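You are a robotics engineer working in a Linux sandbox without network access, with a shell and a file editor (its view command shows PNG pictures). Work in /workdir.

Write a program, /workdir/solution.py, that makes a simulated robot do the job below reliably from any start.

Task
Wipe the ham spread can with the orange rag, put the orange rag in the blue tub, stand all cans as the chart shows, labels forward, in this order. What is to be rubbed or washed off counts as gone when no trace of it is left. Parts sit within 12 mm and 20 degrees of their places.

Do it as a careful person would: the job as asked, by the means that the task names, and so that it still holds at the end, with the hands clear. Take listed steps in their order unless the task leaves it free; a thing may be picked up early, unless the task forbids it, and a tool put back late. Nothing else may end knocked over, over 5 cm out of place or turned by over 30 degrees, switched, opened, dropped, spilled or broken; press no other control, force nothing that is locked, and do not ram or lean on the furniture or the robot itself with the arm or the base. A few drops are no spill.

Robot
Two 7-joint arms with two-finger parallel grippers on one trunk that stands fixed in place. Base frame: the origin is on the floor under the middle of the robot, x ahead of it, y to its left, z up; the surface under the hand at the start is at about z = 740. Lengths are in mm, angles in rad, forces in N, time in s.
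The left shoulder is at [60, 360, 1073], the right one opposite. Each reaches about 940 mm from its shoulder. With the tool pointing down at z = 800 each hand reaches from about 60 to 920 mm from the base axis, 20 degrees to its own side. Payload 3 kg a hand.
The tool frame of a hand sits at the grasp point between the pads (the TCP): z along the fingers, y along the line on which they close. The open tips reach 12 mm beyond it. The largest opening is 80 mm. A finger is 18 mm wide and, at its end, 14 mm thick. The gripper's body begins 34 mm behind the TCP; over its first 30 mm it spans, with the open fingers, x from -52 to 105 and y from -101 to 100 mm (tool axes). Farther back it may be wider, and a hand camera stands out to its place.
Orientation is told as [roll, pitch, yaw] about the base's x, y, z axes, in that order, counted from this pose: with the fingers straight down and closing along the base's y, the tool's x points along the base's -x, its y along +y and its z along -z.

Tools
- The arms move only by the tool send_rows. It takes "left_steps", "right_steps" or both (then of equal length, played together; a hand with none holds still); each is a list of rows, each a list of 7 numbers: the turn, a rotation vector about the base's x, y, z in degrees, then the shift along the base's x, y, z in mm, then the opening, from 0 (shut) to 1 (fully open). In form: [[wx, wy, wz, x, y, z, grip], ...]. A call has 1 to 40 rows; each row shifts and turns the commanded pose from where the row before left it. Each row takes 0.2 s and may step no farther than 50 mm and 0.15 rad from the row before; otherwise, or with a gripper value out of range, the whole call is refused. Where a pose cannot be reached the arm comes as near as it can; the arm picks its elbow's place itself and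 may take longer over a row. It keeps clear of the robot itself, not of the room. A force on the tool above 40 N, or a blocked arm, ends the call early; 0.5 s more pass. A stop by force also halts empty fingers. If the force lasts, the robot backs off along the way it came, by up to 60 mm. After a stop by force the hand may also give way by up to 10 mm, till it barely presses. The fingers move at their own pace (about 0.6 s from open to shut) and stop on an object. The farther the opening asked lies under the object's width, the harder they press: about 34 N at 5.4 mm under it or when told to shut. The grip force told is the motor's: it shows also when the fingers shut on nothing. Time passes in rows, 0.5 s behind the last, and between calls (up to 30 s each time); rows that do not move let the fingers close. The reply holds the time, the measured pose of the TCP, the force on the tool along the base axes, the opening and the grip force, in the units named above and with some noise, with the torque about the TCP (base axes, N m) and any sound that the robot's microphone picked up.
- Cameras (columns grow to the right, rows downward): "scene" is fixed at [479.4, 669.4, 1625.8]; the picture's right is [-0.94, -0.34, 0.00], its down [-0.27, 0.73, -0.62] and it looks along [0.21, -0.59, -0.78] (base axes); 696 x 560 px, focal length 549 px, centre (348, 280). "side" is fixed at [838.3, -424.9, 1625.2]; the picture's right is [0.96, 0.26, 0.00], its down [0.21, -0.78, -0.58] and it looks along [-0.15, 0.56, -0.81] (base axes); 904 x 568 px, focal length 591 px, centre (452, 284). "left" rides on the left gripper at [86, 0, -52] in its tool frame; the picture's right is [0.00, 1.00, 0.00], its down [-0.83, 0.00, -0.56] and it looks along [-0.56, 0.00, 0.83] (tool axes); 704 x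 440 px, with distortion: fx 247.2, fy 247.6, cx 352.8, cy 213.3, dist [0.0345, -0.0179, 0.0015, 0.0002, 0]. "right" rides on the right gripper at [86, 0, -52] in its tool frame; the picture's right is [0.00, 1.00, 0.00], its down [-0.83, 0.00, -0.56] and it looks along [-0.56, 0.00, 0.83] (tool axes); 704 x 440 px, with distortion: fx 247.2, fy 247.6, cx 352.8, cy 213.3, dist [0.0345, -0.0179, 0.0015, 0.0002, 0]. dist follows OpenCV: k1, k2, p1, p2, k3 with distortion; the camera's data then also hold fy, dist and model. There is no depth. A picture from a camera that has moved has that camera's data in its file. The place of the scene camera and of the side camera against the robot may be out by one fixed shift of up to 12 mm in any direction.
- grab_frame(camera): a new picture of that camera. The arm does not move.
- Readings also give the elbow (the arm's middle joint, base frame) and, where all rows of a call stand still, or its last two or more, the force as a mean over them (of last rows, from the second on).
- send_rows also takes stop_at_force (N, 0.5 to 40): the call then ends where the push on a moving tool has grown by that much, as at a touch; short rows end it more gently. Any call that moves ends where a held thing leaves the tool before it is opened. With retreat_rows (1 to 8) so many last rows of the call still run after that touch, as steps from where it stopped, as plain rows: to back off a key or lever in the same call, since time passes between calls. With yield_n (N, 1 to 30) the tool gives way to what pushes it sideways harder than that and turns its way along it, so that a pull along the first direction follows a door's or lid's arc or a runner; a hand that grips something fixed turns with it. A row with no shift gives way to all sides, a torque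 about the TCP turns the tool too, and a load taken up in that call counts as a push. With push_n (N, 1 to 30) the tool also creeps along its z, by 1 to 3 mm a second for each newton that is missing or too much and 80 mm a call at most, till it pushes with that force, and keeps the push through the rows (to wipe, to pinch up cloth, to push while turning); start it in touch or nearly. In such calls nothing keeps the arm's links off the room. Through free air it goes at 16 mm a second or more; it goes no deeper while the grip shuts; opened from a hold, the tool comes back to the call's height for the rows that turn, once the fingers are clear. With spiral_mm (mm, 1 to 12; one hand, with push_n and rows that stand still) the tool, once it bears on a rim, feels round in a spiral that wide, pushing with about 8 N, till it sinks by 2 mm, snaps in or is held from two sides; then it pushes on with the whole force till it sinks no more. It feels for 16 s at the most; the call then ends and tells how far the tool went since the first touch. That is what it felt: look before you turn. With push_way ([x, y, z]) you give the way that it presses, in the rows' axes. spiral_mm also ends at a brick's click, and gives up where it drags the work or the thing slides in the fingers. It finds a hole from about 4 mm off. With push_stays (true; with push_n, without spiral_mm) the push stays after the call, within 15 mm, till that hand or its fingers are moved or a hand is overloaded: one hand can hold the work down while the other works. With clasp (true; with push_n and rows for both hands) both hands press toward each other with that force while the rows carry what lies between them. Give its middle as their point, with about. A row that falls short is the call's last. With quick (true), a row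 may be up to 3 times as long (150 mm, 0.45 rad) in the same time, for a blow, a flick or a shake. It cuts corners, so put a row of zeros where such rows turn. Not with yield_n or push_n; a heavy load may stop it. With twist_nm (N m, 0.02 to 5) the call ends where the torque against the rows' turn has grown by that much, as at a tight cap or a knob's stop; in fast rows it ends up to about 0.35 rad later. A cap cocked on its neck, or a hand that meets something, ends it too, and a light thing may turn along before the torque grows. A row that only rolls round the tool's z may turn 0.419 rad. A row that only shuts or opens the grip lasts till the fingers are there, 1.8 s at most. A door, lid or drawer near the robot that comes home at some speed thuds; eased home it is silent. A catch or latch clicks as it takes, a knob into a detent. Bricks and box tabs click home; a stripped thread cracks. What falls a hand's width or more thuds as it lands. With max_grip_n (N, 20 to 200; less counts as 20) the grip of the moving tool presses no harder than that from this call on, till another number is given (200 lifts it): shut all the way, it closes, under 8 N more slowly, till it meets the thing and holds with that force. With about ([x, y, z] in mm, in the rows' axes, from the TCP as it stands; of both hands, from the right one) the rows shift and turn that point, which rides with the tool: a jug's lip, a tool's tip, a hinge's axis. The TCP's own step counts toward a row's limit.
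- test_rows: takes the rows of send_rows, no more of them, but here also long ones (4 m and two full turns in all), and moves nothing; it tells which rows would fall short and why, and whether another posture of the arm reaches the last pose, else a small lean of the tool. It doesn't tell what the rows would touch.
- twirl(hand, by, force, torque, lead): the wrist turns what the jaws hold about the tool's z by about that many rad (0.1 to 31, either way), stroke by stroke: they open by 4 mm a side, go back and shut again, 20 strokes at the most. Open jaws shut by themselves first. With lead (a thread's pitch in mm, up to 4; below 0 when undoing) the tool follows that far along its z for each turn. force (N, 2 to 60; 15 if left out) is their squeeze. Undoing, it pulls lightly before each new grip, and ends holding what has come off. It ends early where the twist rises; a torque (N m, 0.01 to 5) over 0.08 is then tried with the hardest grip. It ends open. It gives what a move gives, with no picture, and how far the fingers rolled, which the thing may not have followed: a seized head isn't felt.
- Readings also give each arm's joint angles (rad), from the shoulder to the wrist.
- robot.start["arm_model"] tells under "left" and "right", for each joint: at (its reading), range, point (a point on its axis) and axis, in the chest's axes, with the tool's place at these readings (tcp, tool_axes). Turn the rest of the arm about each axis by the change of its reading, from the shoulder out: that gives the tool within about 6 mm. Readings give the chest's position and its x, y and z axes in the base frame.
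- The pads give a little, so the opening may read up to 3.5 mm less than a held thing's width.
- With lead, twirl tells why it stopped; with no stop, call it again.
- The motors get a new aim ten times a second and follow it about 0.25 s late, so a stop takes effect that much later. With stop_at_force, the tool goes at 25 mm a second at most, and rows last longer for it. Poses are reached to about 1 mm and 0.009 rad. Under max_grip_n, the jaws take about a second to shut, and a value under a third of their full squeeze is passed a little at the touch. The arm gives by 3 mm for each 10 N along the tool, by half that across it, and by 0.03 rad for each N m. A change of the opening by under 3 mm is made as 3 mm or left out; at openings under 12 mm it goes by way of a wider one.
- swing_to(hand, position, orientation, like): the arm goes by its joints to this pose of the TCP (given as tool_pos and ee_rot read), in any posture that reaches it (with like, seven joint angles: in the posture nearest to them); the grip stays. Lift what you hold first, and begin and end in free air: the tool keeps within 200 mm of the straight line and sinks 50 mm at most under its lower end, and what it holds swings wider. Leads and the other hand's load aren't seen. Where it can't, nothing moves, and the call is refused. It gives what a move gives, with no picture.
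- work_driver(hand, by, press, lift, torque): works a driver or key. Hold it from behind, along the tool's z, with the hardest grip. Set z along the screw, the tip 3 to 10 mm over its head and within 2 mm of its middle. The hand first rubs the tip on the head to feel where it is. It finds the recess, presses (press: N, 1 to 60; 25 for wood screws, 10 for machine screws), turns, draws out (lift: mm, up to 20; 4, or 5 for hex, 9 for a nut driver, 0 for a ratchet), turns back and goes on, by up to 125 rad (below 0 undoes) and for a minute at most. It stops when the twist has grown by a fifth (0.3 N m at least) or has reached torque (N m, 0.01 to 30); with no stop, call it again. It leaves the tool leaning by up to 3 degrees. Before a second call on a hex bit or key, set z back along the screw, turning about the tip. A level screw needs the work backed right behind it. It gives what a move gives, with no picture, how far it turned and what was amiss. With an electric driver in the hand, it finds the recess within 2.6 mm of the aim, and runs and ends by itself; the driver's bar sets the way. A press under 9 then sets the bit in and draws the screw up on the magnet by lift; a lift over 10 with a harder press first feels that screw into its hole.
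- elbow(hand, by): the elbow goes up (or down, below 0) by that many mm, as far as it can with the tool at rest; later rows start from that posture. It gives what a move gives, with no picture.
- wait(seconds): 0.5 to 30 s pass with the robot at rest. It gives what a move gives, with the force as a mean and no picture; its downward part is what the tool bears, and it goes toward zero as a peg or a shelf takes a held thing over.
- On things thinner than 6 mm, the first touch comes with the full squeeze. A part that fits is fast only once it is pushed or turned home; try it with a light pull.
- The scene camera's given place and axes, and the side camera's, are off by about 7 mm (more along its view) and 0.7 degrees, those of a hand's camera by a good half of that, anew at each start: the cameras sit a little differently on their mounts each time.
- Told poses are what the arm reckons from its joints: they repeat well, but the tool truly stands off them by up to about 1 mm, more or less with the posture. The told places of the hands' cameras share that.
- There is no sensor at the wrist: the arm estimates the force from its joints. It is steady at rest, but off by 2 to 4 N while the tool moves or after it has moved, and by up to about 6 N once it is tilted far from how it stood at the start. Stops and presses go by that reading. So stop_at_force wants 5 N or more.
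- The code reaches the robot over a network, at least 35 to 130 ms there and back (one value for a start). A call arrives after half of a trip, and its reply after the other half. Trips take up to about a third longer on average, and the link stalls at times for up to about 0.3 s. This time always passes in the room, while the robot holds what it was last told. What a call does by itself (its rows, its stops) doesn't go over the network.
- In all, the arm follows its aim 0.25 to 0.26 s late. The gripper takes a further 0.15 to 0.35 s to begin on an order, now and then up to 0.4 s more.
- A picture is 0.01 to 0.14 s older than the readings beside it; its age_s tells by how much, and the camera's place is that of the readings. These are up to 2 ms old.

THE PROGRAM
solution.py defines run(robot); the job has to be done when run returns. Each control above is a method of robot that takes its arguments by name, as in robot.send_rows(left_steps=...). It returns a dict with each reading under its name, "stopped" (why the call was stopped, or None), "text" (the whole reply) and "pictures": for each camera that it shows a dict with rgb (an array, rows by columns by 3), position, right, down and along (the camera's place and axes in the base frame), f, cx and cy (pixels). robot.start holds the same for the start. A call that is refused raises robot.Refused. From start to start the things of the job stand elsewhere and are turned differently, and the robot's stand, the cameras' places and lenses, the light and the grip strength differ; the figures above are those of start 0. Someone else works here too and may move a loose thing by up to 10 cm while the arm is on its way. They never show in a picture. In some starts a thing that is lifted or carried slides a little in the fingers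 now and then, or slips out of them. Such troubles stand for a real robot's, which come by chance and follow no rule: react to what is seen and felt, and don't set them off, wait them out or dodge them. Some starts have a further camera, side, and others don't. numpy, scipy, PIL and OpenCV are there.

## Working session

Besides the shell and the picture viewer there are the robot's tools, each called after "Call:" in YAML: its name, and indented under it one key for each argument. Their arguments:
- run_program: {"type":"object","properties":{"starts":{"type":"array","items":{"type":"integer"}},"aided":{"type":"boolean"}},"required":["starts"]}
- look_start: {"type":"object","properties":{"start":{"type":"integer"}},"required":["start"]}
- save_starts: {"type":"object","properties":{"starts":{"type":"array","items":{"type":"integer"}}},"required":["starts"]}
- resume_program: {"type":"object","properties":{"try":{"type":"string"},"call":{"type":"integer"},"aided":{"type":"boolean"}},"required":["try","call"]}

Start 0 reads:
time_s: 0.0
left_tool_pos: [517.1, 267.6, 1137.9]
left_ee_rot: [0.0, 0.002, 0.0]
left_ft_force: [0.0, 0.0, 0.0]
left_moment: [0.0, 0.0, 0.0]
left_finger_gap: 80.0
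left_grasp_force: 0.1
left_joint angles: [0.099, -0.288, 0.091, 2.208, 0.028, 1.223, 0.176]
left_elbow: [49.0, 354.0, 1398.9]
right_tool_pos: [653.9, -161.1, 1124.3]
right_ee_rot: [0.0, 0.0, 0.0]
right_ft_force: [0.0, 0.0, 0.0]
right_moment: [0.0, 0.0, 0.0]
right_finger_gap: 80.0
right_grasp_force: 0.0
right_joint angles: [0.239, 0.213, 0.093, 1.656, -0.021, 1.274, 0.337]
right_elbow: [201.0, -317.9, 1365.1]
chest position: [-0.0, 0.0, 1073.1]
chest axes: [[1.0, 0.0001, 0.0], [-0.0001, 1.0, 0.0], [0.0, 0.0, 1.0]]
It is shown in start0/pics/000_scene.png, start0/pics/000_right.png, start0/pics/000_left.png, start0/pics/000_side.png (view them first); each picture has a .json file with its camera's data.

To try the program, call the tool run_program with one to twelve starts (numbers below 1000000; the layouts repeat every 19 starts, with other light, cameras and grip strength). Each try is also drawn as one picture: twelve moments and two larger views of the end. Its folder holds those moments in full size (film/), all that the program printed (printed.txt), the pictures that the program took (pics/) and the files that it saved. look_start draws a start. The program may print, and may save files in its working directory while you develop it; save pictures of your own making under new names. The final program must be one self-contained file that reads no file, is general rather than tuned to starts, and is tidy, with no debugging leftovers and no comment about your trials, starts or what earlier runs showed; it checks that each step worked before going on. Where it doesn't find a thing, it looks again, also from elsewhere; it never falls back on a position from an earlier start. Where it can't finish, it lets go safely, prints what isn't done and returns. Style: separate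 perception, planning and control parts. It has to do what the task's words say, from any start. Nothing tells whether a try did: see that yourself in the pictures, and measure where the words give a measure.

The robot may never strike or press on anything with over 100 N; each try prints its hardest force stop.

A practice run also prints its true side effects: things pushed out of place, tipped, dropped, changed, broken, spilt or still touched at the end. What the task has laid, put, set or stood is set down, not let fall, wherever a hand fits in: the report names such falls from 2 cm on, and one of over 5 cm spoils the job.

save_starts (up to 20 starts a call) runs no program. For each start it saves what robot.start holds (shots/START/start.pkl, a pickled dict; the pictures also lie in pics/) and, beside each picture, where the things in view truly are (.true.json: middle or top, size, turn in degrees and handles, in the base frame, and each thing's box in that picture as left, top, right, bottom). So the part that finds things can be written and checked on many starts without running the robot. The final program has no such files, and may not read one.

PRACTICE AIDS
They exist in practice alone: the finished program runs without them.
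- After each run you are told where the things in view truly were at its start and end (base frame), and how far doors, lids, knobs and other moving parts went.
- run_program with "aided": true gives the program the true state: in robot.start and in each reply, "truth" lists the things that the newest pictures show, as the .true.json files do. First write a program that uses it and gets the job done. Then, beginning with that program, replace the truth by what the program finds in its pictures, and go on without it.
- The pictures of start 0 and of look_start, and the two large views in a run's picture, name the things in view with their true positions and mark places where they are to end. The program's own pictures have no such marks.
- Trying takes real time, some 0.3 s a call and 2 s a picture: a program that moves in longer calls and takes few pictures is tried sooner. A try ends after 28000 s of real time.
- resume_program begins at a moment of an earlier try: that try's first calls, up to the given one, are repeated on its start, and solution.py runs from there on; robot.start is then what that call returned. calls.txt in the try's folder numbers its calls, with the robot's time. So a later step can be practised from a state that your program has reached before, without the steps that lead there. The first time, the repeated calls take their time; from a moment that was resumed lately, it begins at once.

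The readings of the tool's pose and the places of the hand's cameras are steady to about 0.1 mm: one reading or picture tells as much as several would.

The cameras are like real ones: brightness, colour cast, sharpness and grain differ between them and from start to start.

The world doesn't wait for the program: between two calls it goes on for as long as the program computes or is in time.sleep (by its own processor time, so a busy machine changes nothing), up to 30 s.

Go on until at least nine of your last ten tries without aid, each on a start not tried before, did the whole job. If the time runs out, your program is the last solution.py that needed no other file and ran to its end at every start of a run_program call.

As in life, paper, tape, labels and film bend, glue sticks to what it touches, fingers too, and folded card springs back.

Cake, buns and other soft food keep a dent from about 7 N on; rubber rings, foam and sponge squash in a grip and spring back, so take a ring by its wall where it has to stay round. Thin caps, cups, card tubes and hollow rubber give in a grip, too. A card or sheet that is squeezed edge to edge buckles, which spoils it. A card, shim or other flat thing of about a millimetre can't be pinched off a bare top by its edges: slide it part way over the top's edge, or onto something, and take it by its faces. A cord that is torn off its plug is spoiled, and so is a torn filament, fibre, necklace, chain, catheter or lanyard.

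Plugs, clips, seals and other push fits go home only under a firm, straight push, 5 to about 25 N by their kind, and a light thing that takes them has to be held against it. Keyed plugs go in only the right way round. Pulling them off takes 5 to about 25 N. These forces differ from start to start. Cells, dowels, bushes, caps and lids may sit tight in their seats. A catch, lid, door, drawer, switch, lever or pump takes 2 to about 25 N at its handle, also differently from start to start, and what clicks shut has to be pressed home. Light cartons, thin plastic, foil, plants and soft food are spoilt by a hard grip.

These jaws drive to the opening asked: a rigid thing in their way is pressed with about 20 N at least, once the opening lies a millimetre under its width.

```bash
cd /workdir; ls -laR . | head -50; cat start0/pics/*.json; nproc; free -g; python3 -c "import numpy, scipy, cv2, PIL; print(numpy.__version__, scipy.__version__, cv2.__version__, PIL.__version__)"; pip list 2>/dev/null
```

```text
.:
total 16
drwxr-xr-x  4 agent agent 4096 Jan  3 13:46 .
drwxr-xr-x 22 root  root  4096 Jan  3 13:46 ..
drwxr-xr-x  2 agent agent 4096 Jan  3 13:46 pics
drwxr-xr-x  3 agent agent 4096 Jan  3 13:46 start0

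./pics:
total 8
drwxr-xr-x 2 agent agent 4096 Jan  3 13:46 .
drwxr-xr-x 4 agent agent 4096 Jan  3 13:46 ..

./start0:
total 12
drwxr-xr-x 3 agent agent 4096 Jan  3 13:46 .
drwxr-xr-x 4 agent agent 4096 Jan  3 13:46 ..
drwxr-xr-x 2 agent agent 4096 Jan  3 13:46 pics

./start0/pics:
total 2440
drwxr-xr-x 2 agent agent   4096 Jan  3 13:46 .
drwxr-xr-x 3 agent agent   4096 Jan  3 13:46 ..
-rw-r--r-- 1 agent agent    272 Jan  1  1970 000_left.json
-rw-r--r-- 1 agent agent 485175 Jan  1  1970 000_left.png
-rw-r--r-- 1 agent agent    272 Jan  1  1970 000_right.json
-rw-r--r-- 1 agent agent 531923 Jan  1  1970 000_right.png
-rw-r--r-- 1 agent agent    196 Jan  1  1970 000_scene.json
-rw-r--r-- 1 agent agent 651011 Jan  1  1970 000_scene.png
-rw-r--r-- 1 agent agent    195 Jan  1  1970 000_side.json
-rw-r--r-- 1 agent agent 801456 Jan  1  1970 000_side.png
{"position": [431.7, 268.8, 1190.6], "right": [0.0015, 1.0, 0.0009], "down": [0.8281, -0.0018, 0.5604], "along": [0.5604, -0.0001, -0.8281], "f": 247.2, "cx": 352.8, "cy": 213.3, "fy": 247.6, "dist": [0.0345, -0.0179, 0.0015, 0.0002, 0], "model": "radial", "age_s": 0.028}{"position": [567.7, -161.4, 1176.5], "right": [0.0003, 1.0, 0.0006], "down": [0.8271, -0.0006, 0.5621], "along": [0.5621, 0.0004, -0.8271], "f": 247.2, "cx": 352.8, "cy": 213.3, "fy": 247.6, "dist": [0.0345, -0.0179, 0.0015, 0.0002, 0], "model": "radial", "age_s": 0.034}{"position": [479.4, 669.4, 1625.8], "right": [-0.9394, -0.3428, 0.0], "down": [-0.268, 0.7344, -0.6236], "along": [0.2138, -0.5858, -0.7817], "f": 548.6, "cx": 348.0, "cy": 280.0, "age_s": 0.044}{"position": [838.3, -424.9, 1625.2], "right": [0.9645, 0.2642, 0.0], "down": [0.2147, -0.784, -0.5825], "along": [-0.1539, 0.5618, -0.8129], "f": 590.6, "cx": 452.0, "cy": 284.0, "age_s": 0.026}2
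               total        used        free      shared  buff/cache   available
Mem:               3           0           3           0           0           3
Swap:              0           0           0
2.3.5 1.16.1 4.12.0 12.3.0
```

View /workdir/start0/pics/000_scene.png

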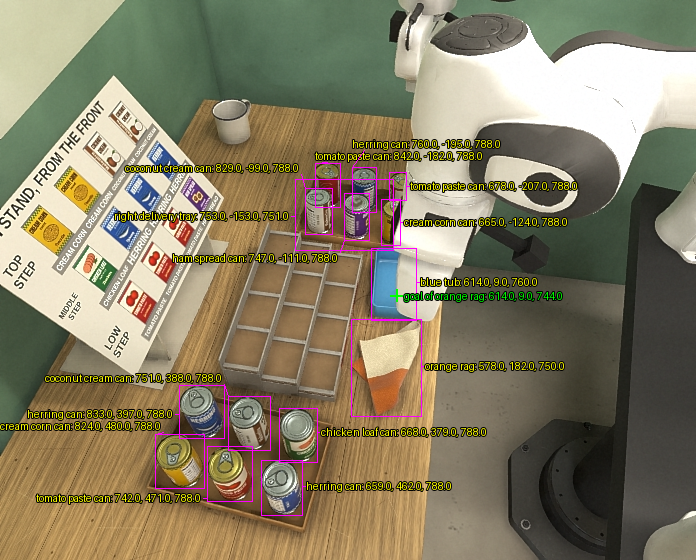

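View /workdir/start0/pics/000_side.png

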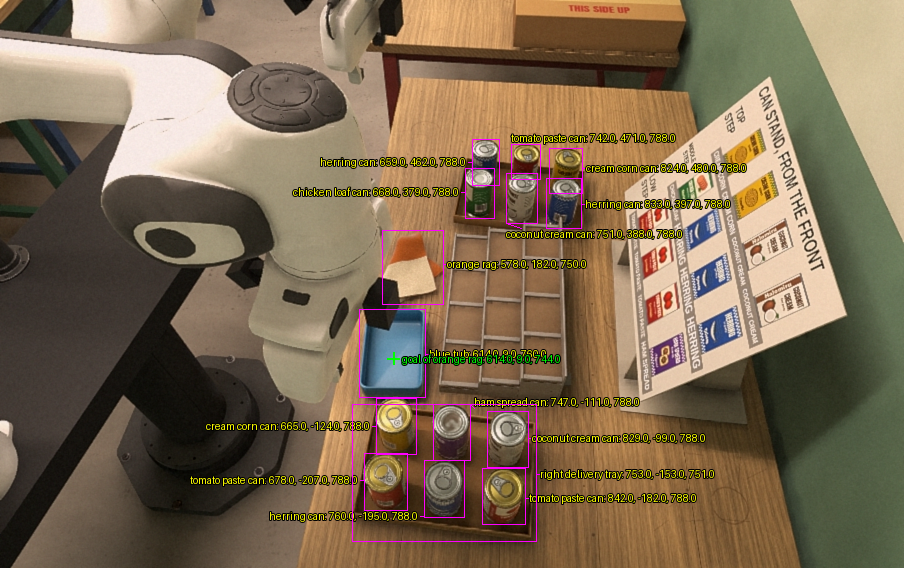

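View /workdir/start0/pics/000_left.png

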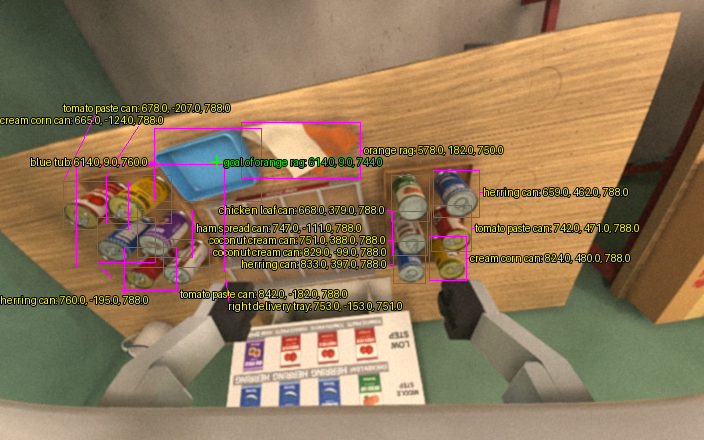

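View /workdir/start0/pics/000_right.png

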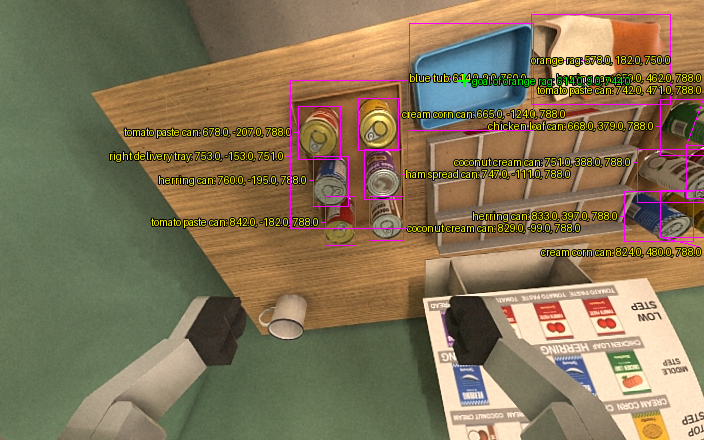

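Call:
save_starts:
  starts: [0,1,2,3,4,5,6,7,8,9,10,11,12,13,14,15,16,17,18,19]

```text
shots/0: start.pkl, pics/000_scene.true.json, pics/000_right.true.json, pics/000_left.true.json, pics/000_side.true.json
shots/1: start.pkl, pics/000_scene.true.json, pics/000_right.true.json, pics/000_left.true.json, pics/000_side.true.json
shots/2: start.pkl, pics/000_scene.true.json, pics/000_right.true.json, pics/000_left.true.json, pics/000_side.true.json
shots/3: start.pkl, pics/000_scene.true.json, pics/000_right.true.json, pics/000_left.true.json, pics/000_side.true.json
shots/4: start.pkl, pics/000_scene.true.json, pics/000_right.true.json, pics/000_left.true.json, pics/000_side.true.json
shots/5: start.pkl, pics/000_scene.true.json, pics/000_right.true.json, pics/000_left.true.json, pics/000_side.true.json
shots/6: start.pkl, pics/000_scene.true.json, pics/000_right.true.json, pics/000_left.true.json, pics/000_side.true.json
shots/7: start.pkl, pics/000_scene.true.json, pics/000_right.true.json, pics/000_left.true.json, pics/000_side.true.json
shots/8: start.pkl, pics/000_scene.true.json, pics/000_right.true.json, pics/000_left.true.json, pics/000_side.true.json
shots/9: start.pkl, pics/000_scene.true.json, pics/000_right.true.json, pics/000_left.true.json, pics/000_side.true.json
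shots/10: start.pkl, pics/000_scene.true.json, pics/000_right.true.json, pics/000_left.true.json, pics/000_side.true.json
shots/11: start.pkl, pics/000_scene.true.json, pics/000_right.true.json, pics/000_left.true.json, pics/000_side.true.json
shots/12: start.pkl, pics/000_scene.true.json, pics/000_right.true.json, pics/000_left.true.json, pics/000_side.true.json
shots/13: start.pkl, pics/000_scene.true.json, pics/000_right.true.json, pics/000_left.true.json, pics/000_side.true.json
shots/14: start.pkl, pics/000_scene.true.json, pics/000_right.true.json, pics/000_left.true.json, pics/000_side.true.json
shots/15: start.pkl, pics/000_scene.true.json, pics/000_right.true.json, pics/000_left.true.json, pics/000_side.true.json
shots/16: start.pkl, pics/000_scene.true.json, pics/000_right.true.json, pics/000_left.true.json, pics/000_side.true.json
shots/17: start.pkl, pics/000_scene.true.json, pics/000_right.true.json, pics/000_left.true.json, pics/000_side.true.json
shots/18: start.pkl, pics/000_scene.true.json, pics/000_right.true.json, pics/000_left.true.json, pics/000_side.true.json
shots/19: start.pkl, pics/000_scene.true.json, pics/000_right.true.json, pics/000_left.true.json, pics/000_side.true.json
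```

```bash
cd /workdir; ls shots/0 shots/*/pics | head -60; python3 -c "
import pickle, json, numpy as np
s=pickle.load(open('shots/0/start.pkl','rb'))
for k,v in s.items():
    if k=='pictures':
        for c,p in v.items():
            print(c,{a:(b.shape if a=='rgb' else b) for a,b in p.items()})
    else: print(k,v)
print(open('shots/0/pics/000_scene.true.json').read())
"
```

```text
shots/0:
pics
start.pkl

shots/0/pics:
000_left.json
000_left.png
000_left.true.json
000_right.json
000_right.png
000_right.true.json
000_scene.json
000_scene.png
000_scene.true.json
000_side.json
000_side.png
000_side.true.json

shots/1/pics:
000_left.json
000_left.png
000_left.true.json
000_right.json
000_right.png
000_right.true.json
000_scene.json
000_scene.png
000_scene.true.json
000_side.json
000_side.png
000_side.true.json

shots/10/pics:
000_left.json
000_left.png
000_left.true.json
000_right.json
000_right.png
000_right.true.json
000_scene.json
000_scene.png
000_scene.true.json
000_side.json
000_side.png
000_side.true.json

shots/11/pics:
000_left.json
000_left.png
000_left.true.json
000_right.json
000_right.png
000_right.true.json
000_scene.json
000_scene.png
000_scene.true.json
000_side.json
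000_side.png
000_side.true.json

stopped None
text time_s: 0.0
left_tool_pos: [517.1, 267.6, 1137.9]
left_ee_rot: [0.0, 0.002, 0.0]
left_ft_force: [0.0, 0.0, 0.0]
left_moment: [0.0, 0.0, 0.0]
left_finger_gap: 80.0
left_grasp_force: 0.1
left_joint angles: [0.099, -0.288, 0.091, 2.208, 0.028, 1.223, 0.176]
left_elbow: [49.0, 354.0, 1398.9]
right_tool_pos: [653.9, -161.1, 1124.3]
right_ee_rot: [0.0, 0.0, 0.0]
right_ft_force: [0.0, 0.0, 0.0]
right_moment: [0.0, 0.0, 0.0]
right_finger_gap: 80.0
right_grasp_force: 0.0
right_joint angles: [0.239, 0.213, 0.093, 1.656, -0.021, 1.274, 0.337]
right_elbow: [201.0, -317.9, 1365.1]
chest position: [-0.0, 0.0, 1073.1]
chest axes: [[1.0, 0.0001, 0.0], [-0.0001, 1.0, 0.0], [0.0, 0.0, 1.0]]
time_s 0.0
left_tool_pos [517.1, 267.6, 1137.9]
left_ee_rot [0.0, 0.002, 0.0]
left_ft_force [0.0, 0.0, 0.0]
left_moment [0.0, 0.0, 0.0]
left_finger_gap 80.0
left_grasp_force 0.1
left_joint angles [0.099, -0.288, 0.091, 2.208, 0.028, 1.223, 0.176]
left_elbow [49.0, 354.0, 1398.9]
right_tool_pos [653.9, -161.1, 1124.3]
right_ee_rot [0.0, 0.0, 0.0]
right_ft_force [0.0, 0.0, 0.0]
right_moment [0.0, 0.0, 0.0]
right_finger_gap 80.0
right_grasp_force 0.0
right_joint angles [0.239, 0.213, 0.093, 1.656, -0.021, 1.274, 0.337]
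right_elbow [201.0, -317.9, 1365.1]
chest position [-0.0, 0.0, 1073.1]
chest axes [[1.0, 0.0001, 0.0], [-0.0001, 1.0, 0.0], [0.0, 0.0, 1.0]]
scene {'position': array([ 479.4,  669.4, 1625.8]), 'right': array([-0.9394, -0.3428,  0.    ]), 'down': array([-0.268 ,  0.7344, -0.6236]), 'along': array([ 0.2138, -0.5858, -0.7817]), 'f': 548.6, 'cx': 348.0, 'cy': 280.0, 'age_s': 0.044, 'rgb': (560, 696, 3)}
right {'position': array([ 567.7, -161.4, 1176.5]), 'right': array([3.e-04, 1.e+00, 6.e-04]), 'down': array([ 8.271e-01, -6.000e-04,  5.621e-01]), 'along': array([ 5.621e-01,  4.000e-04, -8.271e-01]), 'f': 247.2, 'cx': 352.8, 'cy': 213.3, 'fy': 247.6, 'dist': array([ 0.0345, -0.0179,  0.0015,  0.0002,  0.    ]), 'model': 'radial', 'age_s': 0.034, 'rgb': (440, 704, 3)}
left {'position': array([ 431.7,  268.8, 1190.6]), 'right': array([1.5e-03, 1.0e+00, 9.0e-04]), 'down': array([ 0.8281, -0.0018,  0.5604]), 'along': array([ 5.604e-01, -1.000e-04, -8.281e-01]), 'f': 247.2, 'cx': 352.8, 'cy': 213.3, 'fy': 247.6, 'dist': array([ 0.0345, -0.0179,  0.0015,  0.0002,  0.    ]), 'model': 'radial', 'age_s': 0.028, 'rgb': (440, 704, 3)}
side {'position': array([ 838.3, -424.9, 1625.2]), 'right': array([0.9645, 0.2642, 0.    ]), 'down': array([ 0.2147, -0.784 , -0.5825]), 'along': array([-0.1539,  0.5618, -0.8129]), 'f': 590.6, 'cx': 452.0, 'cy': 284.0, 'age_s': 0.026, 'rgb': (568, 904, 3)}
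arm_model {'left': {'at': [0.09931, -0.28728, 0.09023, 2.20732, 0.02775, 1.2226, 0.17541], 'range': [[-2.86234, 2.86234], [-1.72788, 1.72788], [-2.86234, 2.86234], [0.10472, 3.03687], [-2.86234, 2.86234], [-0.57596, 3.12414], [-3.64774, 2.07694]], 'point': [[60.0, 360.0, 0.0], [60.0, 360.0, 0.0], [-29.1, 368.9, 303.0], [48.6, 353.7, 326.3], [431.1, 283.1, 272.0], [431.1, 283.1, 272.0], [517.5, 267.7, 164.9]], 'axis': [[0.0, 0.0, -1.0], [0.0992, 0.9951, 0.0], [0.282, -0.0281, -0.959], [0.1848, 0.9824, 0.0255], [-0.9247, 0.165, 0.3431], [0.1755, 0.9845, -0.0006], [0.0022, 0.0002, 1.0]], 'slides': [False, False, False, False, False, False, False], 'tcp': [517.3, 267.6, 64.9], 'tool_axes': [[-1.0, 0.0009, 0.0022], [0.0009, 1.0, -0.0002], [-0.0022, -0.0002, -1.0]]}, 'right': {'at': [0.23946, 0.21223, 0.0932, 1.65579, -0.02077, 1.27479, 0.33615], 'range': [[-2.86234, 2.86234], [-1.72788, 1.72788], [-2.86234, 2.86234], [0.10472, 3.03687], [-2.86234, 2.86234], [-0.57596, 3.12414], [-3.64774, 2.07694]], 'point': [[60.0, -360.0, 0.0], [60.0, -360.0, 0.0], [124.7, -344.2, 308.9], [200.8, -317.7, 291.6], [570.8, -190.1, 258.4], [570.8, -190.1, 258.4], [653.9, -161.1, 151.4]], 'axis': [[0.0, 0.0, 1.0], [-0.2371, 0.9715, 0.0], [0.2046, 0.0499, 0.9776], [-0.3244, 0.9457, 0.0196], [0.9028, 0.3158, -0.2919], [-0.3303, 0.9439, -0.0003], [-0.0001, -0.0004, -1.0]], 'slides': [False, False, False, False, False, False, False], 'tcp': [653.9, -161.1, 51.4], 'tool_axes': [[-1.0, -0.0004, 0.0001], [-0.0004, 1.0, -0.0004], [-0.0001, -0.0004, -1.0]]}}
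{"time_s": 0.0, "things": [{"name": "ham spread can", "centre": [747.0, -111.0, 788.0], "size": [54.0, 54.0, 88.0], "yaw": -66.0, "tilt": 0, "foot_top_z": [744.0, 832.0], "box": [344, 193, 369, 240]}, {"name": "orange rag", "centre": [578.0, 182.0, 750.0], "corners": [[561.0, 75.0, 750.0], [642.0, 209.0, 743.0], [566.0, 286.0, 749.0], [553.0, 79.0, 749.0]], "top_z": 769.0, "own_corners": [[566.0, 286.0, 749.0], [642.0, 209.0, 743.0], [561.0, 75.0, 750.0], [645.0, 158.0, 752.0]], "lies_open": 0.54, "box": [351, 319, 421, 416]}, {"name": "rag tub", "top": [614.0, 9.0, 744.0], "size": [144.0, 94.0], "yaw": -75.0}, {"name": "cream corn can", "centre": [824.0, 480.0, 788.0], "size": [54.0, 54.0, 88.0], "yaw": 26.0, "tilt": 0, "foot_top_z": [744.0, 832.0], "box": [155, 434, 204, 488]}, {"name": "tomato paste can", "centre": [742.0, 471.0, 788.0], "size": [54.0, 54.0, 88.0], "yaw": -154.0, "tilt": 0, "foot_top_z": [744.0, 832.0], "box": [207, 446, 252, 501]}, {"name": "herring can", "centre": [659.0, 462.0, 788.0], "size": [54.0, 54.0, 88.0], "yaw": -49.0, "tilt": 0, "foot_top_z": [744.0, 832.0], "box": [261, 460, 302, 515]}, {"name": "herring can", "centre": [833.0, 397.0, 788.0], "size": [54.0, 54.0, 88.0], "yaw": -129.0, "tilt": 0, "foot_top_z": [744.0, 832.0], "box": [179, 385, 224, 438]}, {"name": "coconut cream can", "centre": [751.0, 388.0, 788.0], "size": [54.0, 54.0, 88.0], "yaw": -69.0, "tilt": 0, "foot_top_z": [744.0, 832.0], "box": [228, 396, 270, 450]}, {"name": "chicken loaf can", "centre": [668.0, 379.0, 788.0], "size": [54.0, 54.0, 88.0], "yaw": -104.0, "tilt": 0, "foot_top_z": [744.0, 832.0], "box": [279, 408, 317, 462]}, {"name": "coconut cream can", "centre": [829.0, -99.0, 788.0], "size": [54.0, 54.0, 88.0], "yaw": -71.0, "tilt": 0, "foot_top_z": [744.0, 832.0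], "box": [305, 188, 332, 234]}, {"name": "cream corn can", "centre": [665.0, -124.0, 788.0], "size": [54.0, 54.0, 88.0], "yaw": -141.0, "tilt": 0, "foot_top_z": [744.0, 832.0], "box": [381, 199, 400, 245]}, {"name": "tomato paste can", "centre": [842.0, -182.0, 788.0], "size": [54.0, 54.0, 88.0], "yaw": 69.0, "tilt": 0, "foot_top_z": [744.0, 832.0], "box": [315, 163, 340, 207]}, {"name": "herring can", "centre": [760.0, -195.0, 788.0], "size": [54.0, 54.0, 88.0], "yaw": -1.0, "tilt": 0, "foot_top_z": [744.0, 832.0], "box": [352, 167, 376, 212]}, {"name": "tomato paste can", "centre": [678.0, -207.0, 788.0], "size": [54.0, 54.0, 88.0], "yaw": -116.0, "tilt": 0, "foot_top_z": [744.0, 832.0], "box": [389, 172, 406, 200]}, {"name": "right delivery tray", "centre": [753.0, -153.0, 751.0], "size": [170.0, 255.0, 22.0], "yaw": -81.0, "tilt": 0, "foot_top_z": [740.0, 762.0], "box": [295, 179, 393, 250]}, {"name": "blue tub", "centre": [614.0, 9.0, 760.0], "size": [150.0, 100.0, 40.0], "yaw": -75.0, "tilt": 0, "foot_top_z": [740.0, 780.0], "box": [371, 248, 416, 320]}]}
```

```bash
cd /workdir; mkdir -p dev; cat > dev/mont.py <<'E'
import pickle, numpy as np, cv2, sys
def load(i): return pickle.load(open(f'/workdir/shots/{i}/start.pkl','rb'))
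if __name__=='__main__':
    for g in range(5):
        ims=[]
        for i in range(g*4,g*4+4):
            s=load(i); im=s['scene']['rgb'] if 'scene' in s else s['pictures']['scene']['rgb']
            c=np.zeros((620,900,3),np.uint8); h,w=im.shape[:2]; c[:min(h,620),:min(w,900)]=im[:620,:900]
            cv2.putText(c,str(i),(5,30),0,1,(255,0,0),2); ims.append(c)
        m=np.vstack([np.hstack(ims[:2]),np.hstack(ims[2:])])
        cv2.imwrite(f'/workdir/dev/m{g}.png',m[...,::-1])
E
python3 dev/mont.py; python3 -c "
import pickle,json,numpy as np
for i in range(20):
    s=pickle.load(open(f'shots/{i}/start.pkl','rb'))
    print(i,list(s.keys())[-8:], s['left_tool_pos'],s['right_tool_pos'],s['chest position'])
    P=s.get('pictures',s)
    for c in ['scene','side','left','right']:
        if c in P: p=P[c]; print('   ',c,p['position'],p['along'],p['f'],p['rgb'].shape,p.get('dist'))
"
```

```text
0 ['right_finger_gap', 'right_grasp_force', 'right_joint angles', 'right_elbow', 'chest position', 'chest axes', 'pictures', 'arm_model'] [517.1, 267.6, 1137.9] [653.9, -161.1, 1124.3] [-0.0, 0.0, 1073.1]
    scene [ 479.4  669.4 1625.8] [ 0.2138 -0.5858 -0.7817] 548.6 (560, 696, 3) None
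    side [ 838.3 -424.9 1625.2] [-0.1539  0.5618 -0.8129] 590.6 (568, 904, 3) None
    left [ 431.7  268.8 1190.6] [ 5.604e-01 -1.000e-04 -8.281e-01] 247.2 (440, 704, 3) [ 0.0345 -0.0179  0.0015  0.0002  0.    ]
    right [ 567.7 -161.4 1176.5] [ 5.621e-01  4.000e-04 -8.271e-01] 247.2 (440, 704, 3) [ 0.0345 -0.0179  0.0015  0.0002  0.    ]
1 ['right_finger_gap', 'right_grasp_force', 'right_joint angles', 'right_elbow', 'chest position', 'chest axes', 'pictures', 'arm_model'] [506.0, 288.8, 1073.0] [611.8, -252.0, 1057.4] [-0.0, -0.2, 1073.0]
    scene [ 847.3  813.6 1423. ] [-0.199  -0.7632 -0.6148] 551.8 (560, 696, 3) None
    side [ 162.6  949.4 2241.2] [ 0.3325 -0.4896 -0.8061] 780.3 (568, 904, 3) None
    left [ 420.   290.  1125.4] [ 0.5659 -0.0009 -0.8244] 247.2 (440, 704, 3) [ 0.0345 -0.0179  0.0015  0.0002  0.    ]
    right [ 525.5 -252.4 1109.7] [ 5.626e-01  2.000e-04 -8.267e-01] 247.2 (440, 704, 3) [ 0.0345 -0.0179  0.0015  0.0002  0.    ]
2 ['right_finger_gap', 'right_grasp_force', 'right_joint angles', 'right_elbow', 'chest position', 'chest axes', 'pictures', 'arm_model'] [643.3, 186.7, 1108.9] [587.8, -233.5, 1141.8] [-0.0, 0.1, 1073.2]
    scene [1028.6 -394.9 1572.8] [-0.3754  0.472  -0.7977] 628.2 (560, 696, 3) None
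    side [  69.7  760.2 1777.4] [ 0.5143 -0.521  -0.6812] 780.3 (568, 904, 3) None
    left [ 557.8  187.7 1161.7] [ 0.5607 -0.0023 -0.828 ] 247.2 (440, 704, 3) [ 0.0345 -0.0179  0.0015  0.0002  0.    ]
    right [ 501.5 -233.7 1193.8] [ 0.5624 -0.0024 -0.8269] 247.2 (440, 704, 3) [ 0.0345 -0.0179  0.0015  0.0002  0.    ]
3 ['right_finger_gap', 'right_grasp_force', 'right_joint angles', 'right_elbow', 'chest position', 'chest axes', 'pictures', 'arm_model'] [543.7, 111.0, 1134.7] [436.2, -319.7, 1070.5] [0.0, -0.0, 1073.0]
    scene [ 449.2 -577.4 1647.7] [ 0.2252  0.5332 -0.8154] 577.5 (560, 696, 3) None
    side [ 663.1  731.2 1920. ] [ 0.0109 -0.6052 -0.796 ] 736.0 (568, 904, 3) None
    left [ 458.   112.5 1187.3] [ 0.5624 -0.0009 -0.8268] 247.2 (440, 704, 3) [ 0.0345 -0.0179  0.0015  0.0002  0.    ]
    right [ 349.9 -319.9 1122.2] [ 0.5619 -0.0011 -0.8272] 247.2 (440, 704, 3) [ 0.0345 -0.0179  0.0015  0.0002  0.    ]
4 ['right_finger_gap', 'right_grasp_force', 'right_joint angles', 'right_elbow', 'chest position', 'chest axes', 'pictures', 'arm_model'] [639.5, 132.0, 1096.0] [493.7, -304.5, 1138.5] [-0.1, 0.1, 1073.1]
    scene [ 474.8 -571.9 1621.6] [ 0.3213  0.5555 -0.7669] 653.1 (560, 696, 3) None
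    side [ 906.1  599.5 1577.2] [-0.2118 -0.6142 -0.7602] 484.7 (568, 904, 3) None
    left [ 553.7  133.2 1148.6] [ 5.608e-01  1.000e-04 -8.279e-01] 247.2 (440, 704, 3) [ 0.0345 -0.0179  0.0015  0.0002  0.    ]
    right [ 407.5 -304.7 1190.7] [ 5.610e-01  3.000e-04 -8.279e-01] 247.2 (440, 704, 3) [ 0.0345 -0.0179  0.0015  0.0002  0.    ]
5 ['right_finger_gap', 'right_grasp_force', 'right_joint angles', 'right_elbow', 'chest position', 'chest axes', 'pictures', 'arm_model'] [561.5, 275.4, 1060.6] [529.1, -201.3, 1113.3] [0.1, -0.1, 1072.9]
    scene [-286.  1258.6 1747. ] [ 0.5516 -0.6564 -0.5146] 769.3 (560, 696, 3) None
    side [ 153.9  740.4 1423.6] [ 0.5125 -0.6085 -0.6059] 654.4 (568, 904, 3) None
    left [ 475.7  276.2 1112.9] [ 0.5628 -0.0025 -0.8267] 247.2 (440, 704, 3) [ 0.0345 -0.0179  0.0015  0.0002  0.    ]
    right [ 442.6 -201.6 1165.2] [ 0.5629 -0.0027 -0.8265] 247.2 (440, 704, 3) [ 0.0345 -0.0179  0.0015  0.0002  0.    ]
6 ['right_finger_gap', 'right_grasp_force', 'right_joint angles', 'right_elbow', 'chest position', 'chest axes', 'pictures', 'arm_model'] [644.7, 161.5, 1093.0] [552.8, -313.7, 1111.4] [0.0, -0.0, 1072.8]
    scene [ 170.1  638.3 1484.5] [ 0.56   -0.5119 -0.6514] 688.8 (560, 696, 3) None
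    side [-268.2 1144.7 1830.7] [ 0.5919 -0.5922 -0.5468] 780.3 (568, 904, 3) None
    left [ 558.9  162.8 1145.4] [ 5.629e-01 -3.000e-04 -8.265e-01] 247.2 (440, 704, 3) [ 0.0345 -0.0179  0.0015  0.0002  0.    ]
    right [ 466.3 -313.9 1163.4] [ 5.624e-01 -1.000e-04 -8.268e-01] 247.2 (440, 704, 3) [ 0.0345 -0.0179  0.0015  0.0002  0.    ]
7 ['right_finger_gap', 'right_grasp_force', 'right_joint angles', 'right_elbow', 'chest position', 'chest axes', 'pictures', 'arm_model'] [587.1, 173.7, 1124.9] [530.7, -301.5, 1086.0] [0.1, -0.0, 1073.1]
    scene [ 270.  1012.5 1579.8] [ 0.3258 -0.7654 -0.555 ] 769.3 (560, 696, 3) None
    side [1077.9  977.4 1621.2] [-0.3115 -0.7443 -0.5907] 779.2 (568, 904, 3) None
    left [ 501.2  174.8 1177.5] [ 0.5628  0.     -0.8266] 247.2 (440, 704, 3) [ 0.0345 -0.0179  0.0015  0.0002  0.    ]
    right [ 444.3 -301.7 1138.1] [ 0.564   0.     -0.8258] 247.2 (440, 704, 3) [ 0.0345 -0.0179  0.0015  0.0002  0.    ]
8 ['right_finger_gap', 'right_grasp_force', 'right_joint angles', 'right_elbow', 'chest position', 'chest axes', 'pictures', 'arm_model'] [608.7, 227.4, 1050.8] [629.6, -298.2, 1059.2] [0.1, -0.0, 1072.8]
    scene [ 825.6 -496.7 1638.5] [-0.1195  0.5116 -0.8509] 588.6 (560, 696, 3) None
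    side [  31.2  824.5 2226.1] [ 0.4091 -0.4763 -0.7783] 780.3 (568, 904, 3) None
    left [ 522.8  228.7 1103.6] [ 0.562  -0.0021 -0.8271] 247.2 (440, 704, 3) [ 0.0345 -0.0179  0.0015  0.0002  0.    ]
    right [ 543.6 -298.4 1111.3] [ 0.5607 -0.0028 -0.828 ] 247.2 (440, 704, 3) [ 0.0345 -0.0179  0.0015  0.0002  0.    ]
9 ['right_finger_gap', 'right_grasp_force', 'right_joint angles', 'right_elbow', 'chest position', 'chest axes', 'pictures', 'arm_model'] [562.2, 187.2, 1115.6] [582.2, -347.1, 1107.8] [-0.1, 0.0, 1072.9]
    scene [ 305.7  665.1 1375.6] [ 0.4274 -0.7277 -0.5365] 641.3 (560, 696, 3) None
    side [1.0000e-01 1.2429e+03 1.7433e+03] [ 0.4216 -0.75   -0.5097] 780.3 (568, 904, 3) None
    left [ 476.4  188.3 1168.4] [ 5.619e-01  7.000e-04 -8.272e-01] 247.2 (440, 704, 3) [ 0.0345 -0.0179  0.0015  0.0002  0.    ]
    right [ 495.6 -347.6 1159.7] [ 5.622e-01  7.000e-04 -8.270e-01] 247.2 (440, 704, 3) [ 0.0345 -0.0179  0.0015  0.0002  0.    ]
10 ['right_finger_gap', 'right_grasp_force', 'right_joint angles', 'right_elbow', 'chest position', 'chest axes', 'pictures', 'arm_model'] [677.7, 170.0, 1078.9] [563.2, -325.7, 1119.8] [-0.0, -0.0, 1073.0]
    scene [   3.5 1286.8 1827. ] [ 0.4048 -0.7264 -0.5555] 769.3 (560, 696, 3) None
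    side [1056.9  508.5 1625. ] [-0.3522 -0.487  -0.7993] 487.0 (568, 904, 3) None
    left [ 592.2  170.8 1131.6] [ 0.561  -0.0013 -0.8278] 247.2 (440, 704, 3) [ 0.0345 -0.0179  0.0015  0.0002  0.    ]
    right [ 476.9 -326.4 1172. ] [ 5.621e-01 -2.000e-04 -8.271e-01] 247.2 (440, 704, 3) [ 0.0345 -0.0179  0.0015  0.0002  0.    ]
11 ['right_finger_gap', 'right_grasp_force', 'right_joint angles', 'right_elbow', 'chest position', 'chest axes', 'pictures', 'arm_model'] [617.3, -44.5, 1055.5] [443.0, -436.6, 1075.7] [-0.0, -0.0, 1073.0]
    scene [ 516.  -786.1 1559.9] [ 0.2234  0.5943 -0.7726] 585.3 (560, 696, 3) None
    side [1167.6  142.  1560.2] [-0.5386 -0.3659 -0.759 ] 532.3 (568, 904, 3) None
    left [ 531.2  -43.  1108.2] [ 0.564  -0.0012 -0.8258] 247.2 (440, 704, 3) [ 0.0345 -0.0179  0.0015  0.0002  0.    ]
    right [ 356.7 -436.7 1127.9] [ 0.5635 -0.001  -0.8261] 247.2 (440, 704, 3) [ 0.0345 -0.0179  0.0015  0.0002  0.    ]
12 ['right_finger_gap', 'right_grasp_force', 'right_joint angles', 'right_elbow', 'chest position', 'chest axes', 'pictures', 'arm_model'] [564.8, 138.3, 1082.0] [476.4, -293.0, 1043.2] [0.1, 0.0, 1073.2]
    scene [ 972.4 -580.1 1532.1] [-0.3276  0.5687 -0.7545] 572.6 (560, 696, 3) None
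    side [  42.5 1152.3 2016.2] [ 0.3789 -0.6656 -0.6429] 780.3 (568, 904, 3) None
    left [ 479.   139.3 1134.3] [ 0.5617  0.0013 -0.8273] 247.2 (440, 704, 3) [ 0.0345 -0.0179  0.0015  0.0002  0.    ]
    right [ 390.1 -293.3 1095.4] [ 5.623e-01  4.000e-04 -8.270e-01] 247.2 (440, 704, 3) [ 0.0345 -0.0179  0.0015  0.0002  0.    ]
13 ['right_finger_gap', 'right_grasp_force', 'right_joint angles', 'right_elbow', 'chest position', 'chest axes', 'pictures', 'arm_model'] [645.3, 206.4, 1091.1] [638.7, -266.2, 1142.5] [0.0, 0.1, 1073.0]
    scene [-103.8 1673.9 2124.6] [ 0.3711 -0.7409 -0.5598] 769.3 (560, 696, 3) None
    side [1124.8 -351.9 1547. ] [-0.5017  0.4407 -0.7443] 683.6 (568, 904, 3) None
    left [ 561.3  207.4 1140.8] [ 5.623e-01  6.000e-04 -8.269e-01] 247.2 (440, 704, 3) [ 0.0345 -0.0179  0.0015  0.0002  0.    ]
    right [ 552.4 -266.4 1194.9] [ 0.5619 -0.001  -0.8272] 247.2 (440, 704, 3) [ 0.0345 -0.0179  0.0015  0.0002  0.    ]
14 ['right_finger_gap', 'right_grasp_force', 'right_joint angles', 'right_elbow', 'chest position', 'chest axes', 'pictures', 'arm_model'] [438.0, 543.0, 1103.3] [428.3, -378.8, 1071.6] [-0.1, -0.1, 1073.0]
    scene [ 390.4  526.4 1806.8] [ 0.2863 -0.5658 -0.7733] 716.6 (560, 696, 3) None
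    side [ 436.3 -774.1 1627.1] [ 0.3398  0.5669 -0.7504] 635.1 (568, 904, 3) None
    left [ 352.3  543.9 1155.6] [ 0.5621  0.0024 -0.8271] 247.2 (440, 704, 3) [ 0.0345 -0.0179  0.0015  0.0002  0.    ]
    right [ 342.1 -379.3 1123.7] [ 0.5634  0.002  -0.8262] 247.2 (440, 704, 3) [ 0.0345 -0.0179  0.0015  0.0002  0.    ]
15 ['right_finger_gap', 'right_grasp_force', 'right_joint angles', 'right_elbow', 'chest position', 'chest axes', 'pictures', 'arm_model'] [615.8, 197.8, 1074.0] [495.3, -236.9, 1129.3] [-0.2, -0.0, 1072.9]
    scene [ 201.6 1001.1 1595.7] [ 0.373  -0.7362 -0.5647] 769.3 (560, 696, 3) None
    side [ 826.2  517.2 1679.5] [-0.1105 -0.5052 -0.8559] 491.2 (568, 904, 3) None
    left [ 530.1  199.2 1126.4] [ 0.5625  0.001  -0.8268] 247.2 (440, 704, 3) [ 0.0345 -0.0179  0.0015  0.0002  0.    ]
    right [ 408.9 -237.1 1181.5] [ 0.5644  0.0019 -0.8256] 247.2 (440, 704, 3) [ 0.0345 -0.0179  0.0015  0.0002  0.    ]
16 ['right_finger_gap', 'right_grasp_force', 'right_joint angles', 'right_elbow', 'chest position', 'chest axes', 'pictures', 'arm_model'] [505.6, 285.8, 1108.3] [603.7, -265.0, 1123.6] [-0.1, -0.1, 1073.0]
    scene [ 204.8 1136.7 1554.3] [ 0.3813 -0.7735 -0.5062] 769.3 (560, 696, 3) None
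    side [ 882.1 -413.3 1685.8] [-0.1991  0.4986 -0.8437] 592.7 (568, 904, 3) None
    left [ 420.   286.7 1161.2] [ 5.614e-01  7.000e-04 -8.275e-01] 247.2 (440, 704, 3) [ 0.0345 -0.0179  0.0015  0.0002  0.    ]
    right [ 517.  -265.2 1175.6] [ 5.630e-01  5.000e-04 -8.265e-01] 247.2 (440, 704, 3) [ 0.0345 -0.0179  0.0015  0.0002  0.    ]
17 ['right_finger_gap', 'right_grasp_force', 'right_joint angles', 'right_elbow', 'chest position', 'chest axes', 'pictures', 'arm_model'] [557.6, 138.9, 1109.2] [631.1, -272.7, 1065.6] [-0.1, -0.1, 1073.1]
    scene [ 164.6  626.6 1382.7] [ 0.5801 -0.605  -0.5454] 641.0 (560, 696, 3) None
    side [-260.5 1123.4 1750. ] [ 0.5828 -0.6283 -0.5153] 780.3 (568, 904, 3) None
    left [ 471.8  140.  1161.9] [ 0.5619 -0.     -0.8272] 247.2 (440, 704, 3) [ 0.0345 -0.0179  0.0015  0.0002  0.    ]
    right [ 544.8 -273.1 1117.7] [ 0.5619 -0.     -0.8272] 247.2 (440, 704, 3) [ 0.0345 -0.0179  0.0015  0.0002  0.    ]
18 ['right_finger_gap', 'right_grasp_force', 'right_joint angles', 'right_elbow', 'chest position', 'chest axes', 'pictures', 'arm_model'] [535.9, 149.7, 1144.9] [502.7, -320.3, 1115.7] [-0.1, 0.0, 1073.1]
    scene [ 493.1  723.2 1366.1] [ 0.2289 -0.796  -0.5603] 547.8 (560, 696, 3) None
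    side [ 331.8 1357.5 1732.1] [ 0.2268 -0.83   -0.5096] 780.3 (568, 904, 3) None
    left [ 450.4  150.7 1197.4] [ 5.633e-01 -8.000e-04 -8.263e-01] 247.2 (440, 704, 3) [ 0.0345 -0.0179  0.0015  0.0002  0.    ]
    right [ 416.2 -320.5 1168. ] [ 5.630e-01 -5.000e-04 -8.265e-01] 247.2 (440, 704, 3) [ 0.0345 -0.0179  0.0015  0.0002  0.    ]
19 ['right_finger_gap', 'right_grasp_force', 'right_joint angles', 'right_elbow', 'chest position', 'chest axes', 'pictures', 'arm_model'] [454.8, 255.3, 1093.3] [582.7, -212.3, 1050.8] [-0.0, 0.2, 1073.2]
    scene [ -39.3 1385.9 1722.9] [ 0.4398 -0.7577 -0.4821] 769.3 (560, 696, 3) None
    side [ 280.8  807.5 1368.7] [ 0.4511 -0.7301 -0.5133] 648.3 (568, 904, 3) None
    left [ 369.1  256.5 1145.8] [ 0.5616 -0.0017 -0.8274] 247.2 (440, 704, 3) [ 0.0345 -0.0179  0.0015  0.0002  0.    ]
    right [ 496.4 -212.5 1102.9] [ 0.5613 -0.0028 -0.8276] 247.2 (440, 704, 3) [ 0.0345 -0.0179  0.0015  0.0002  0.    ]
```

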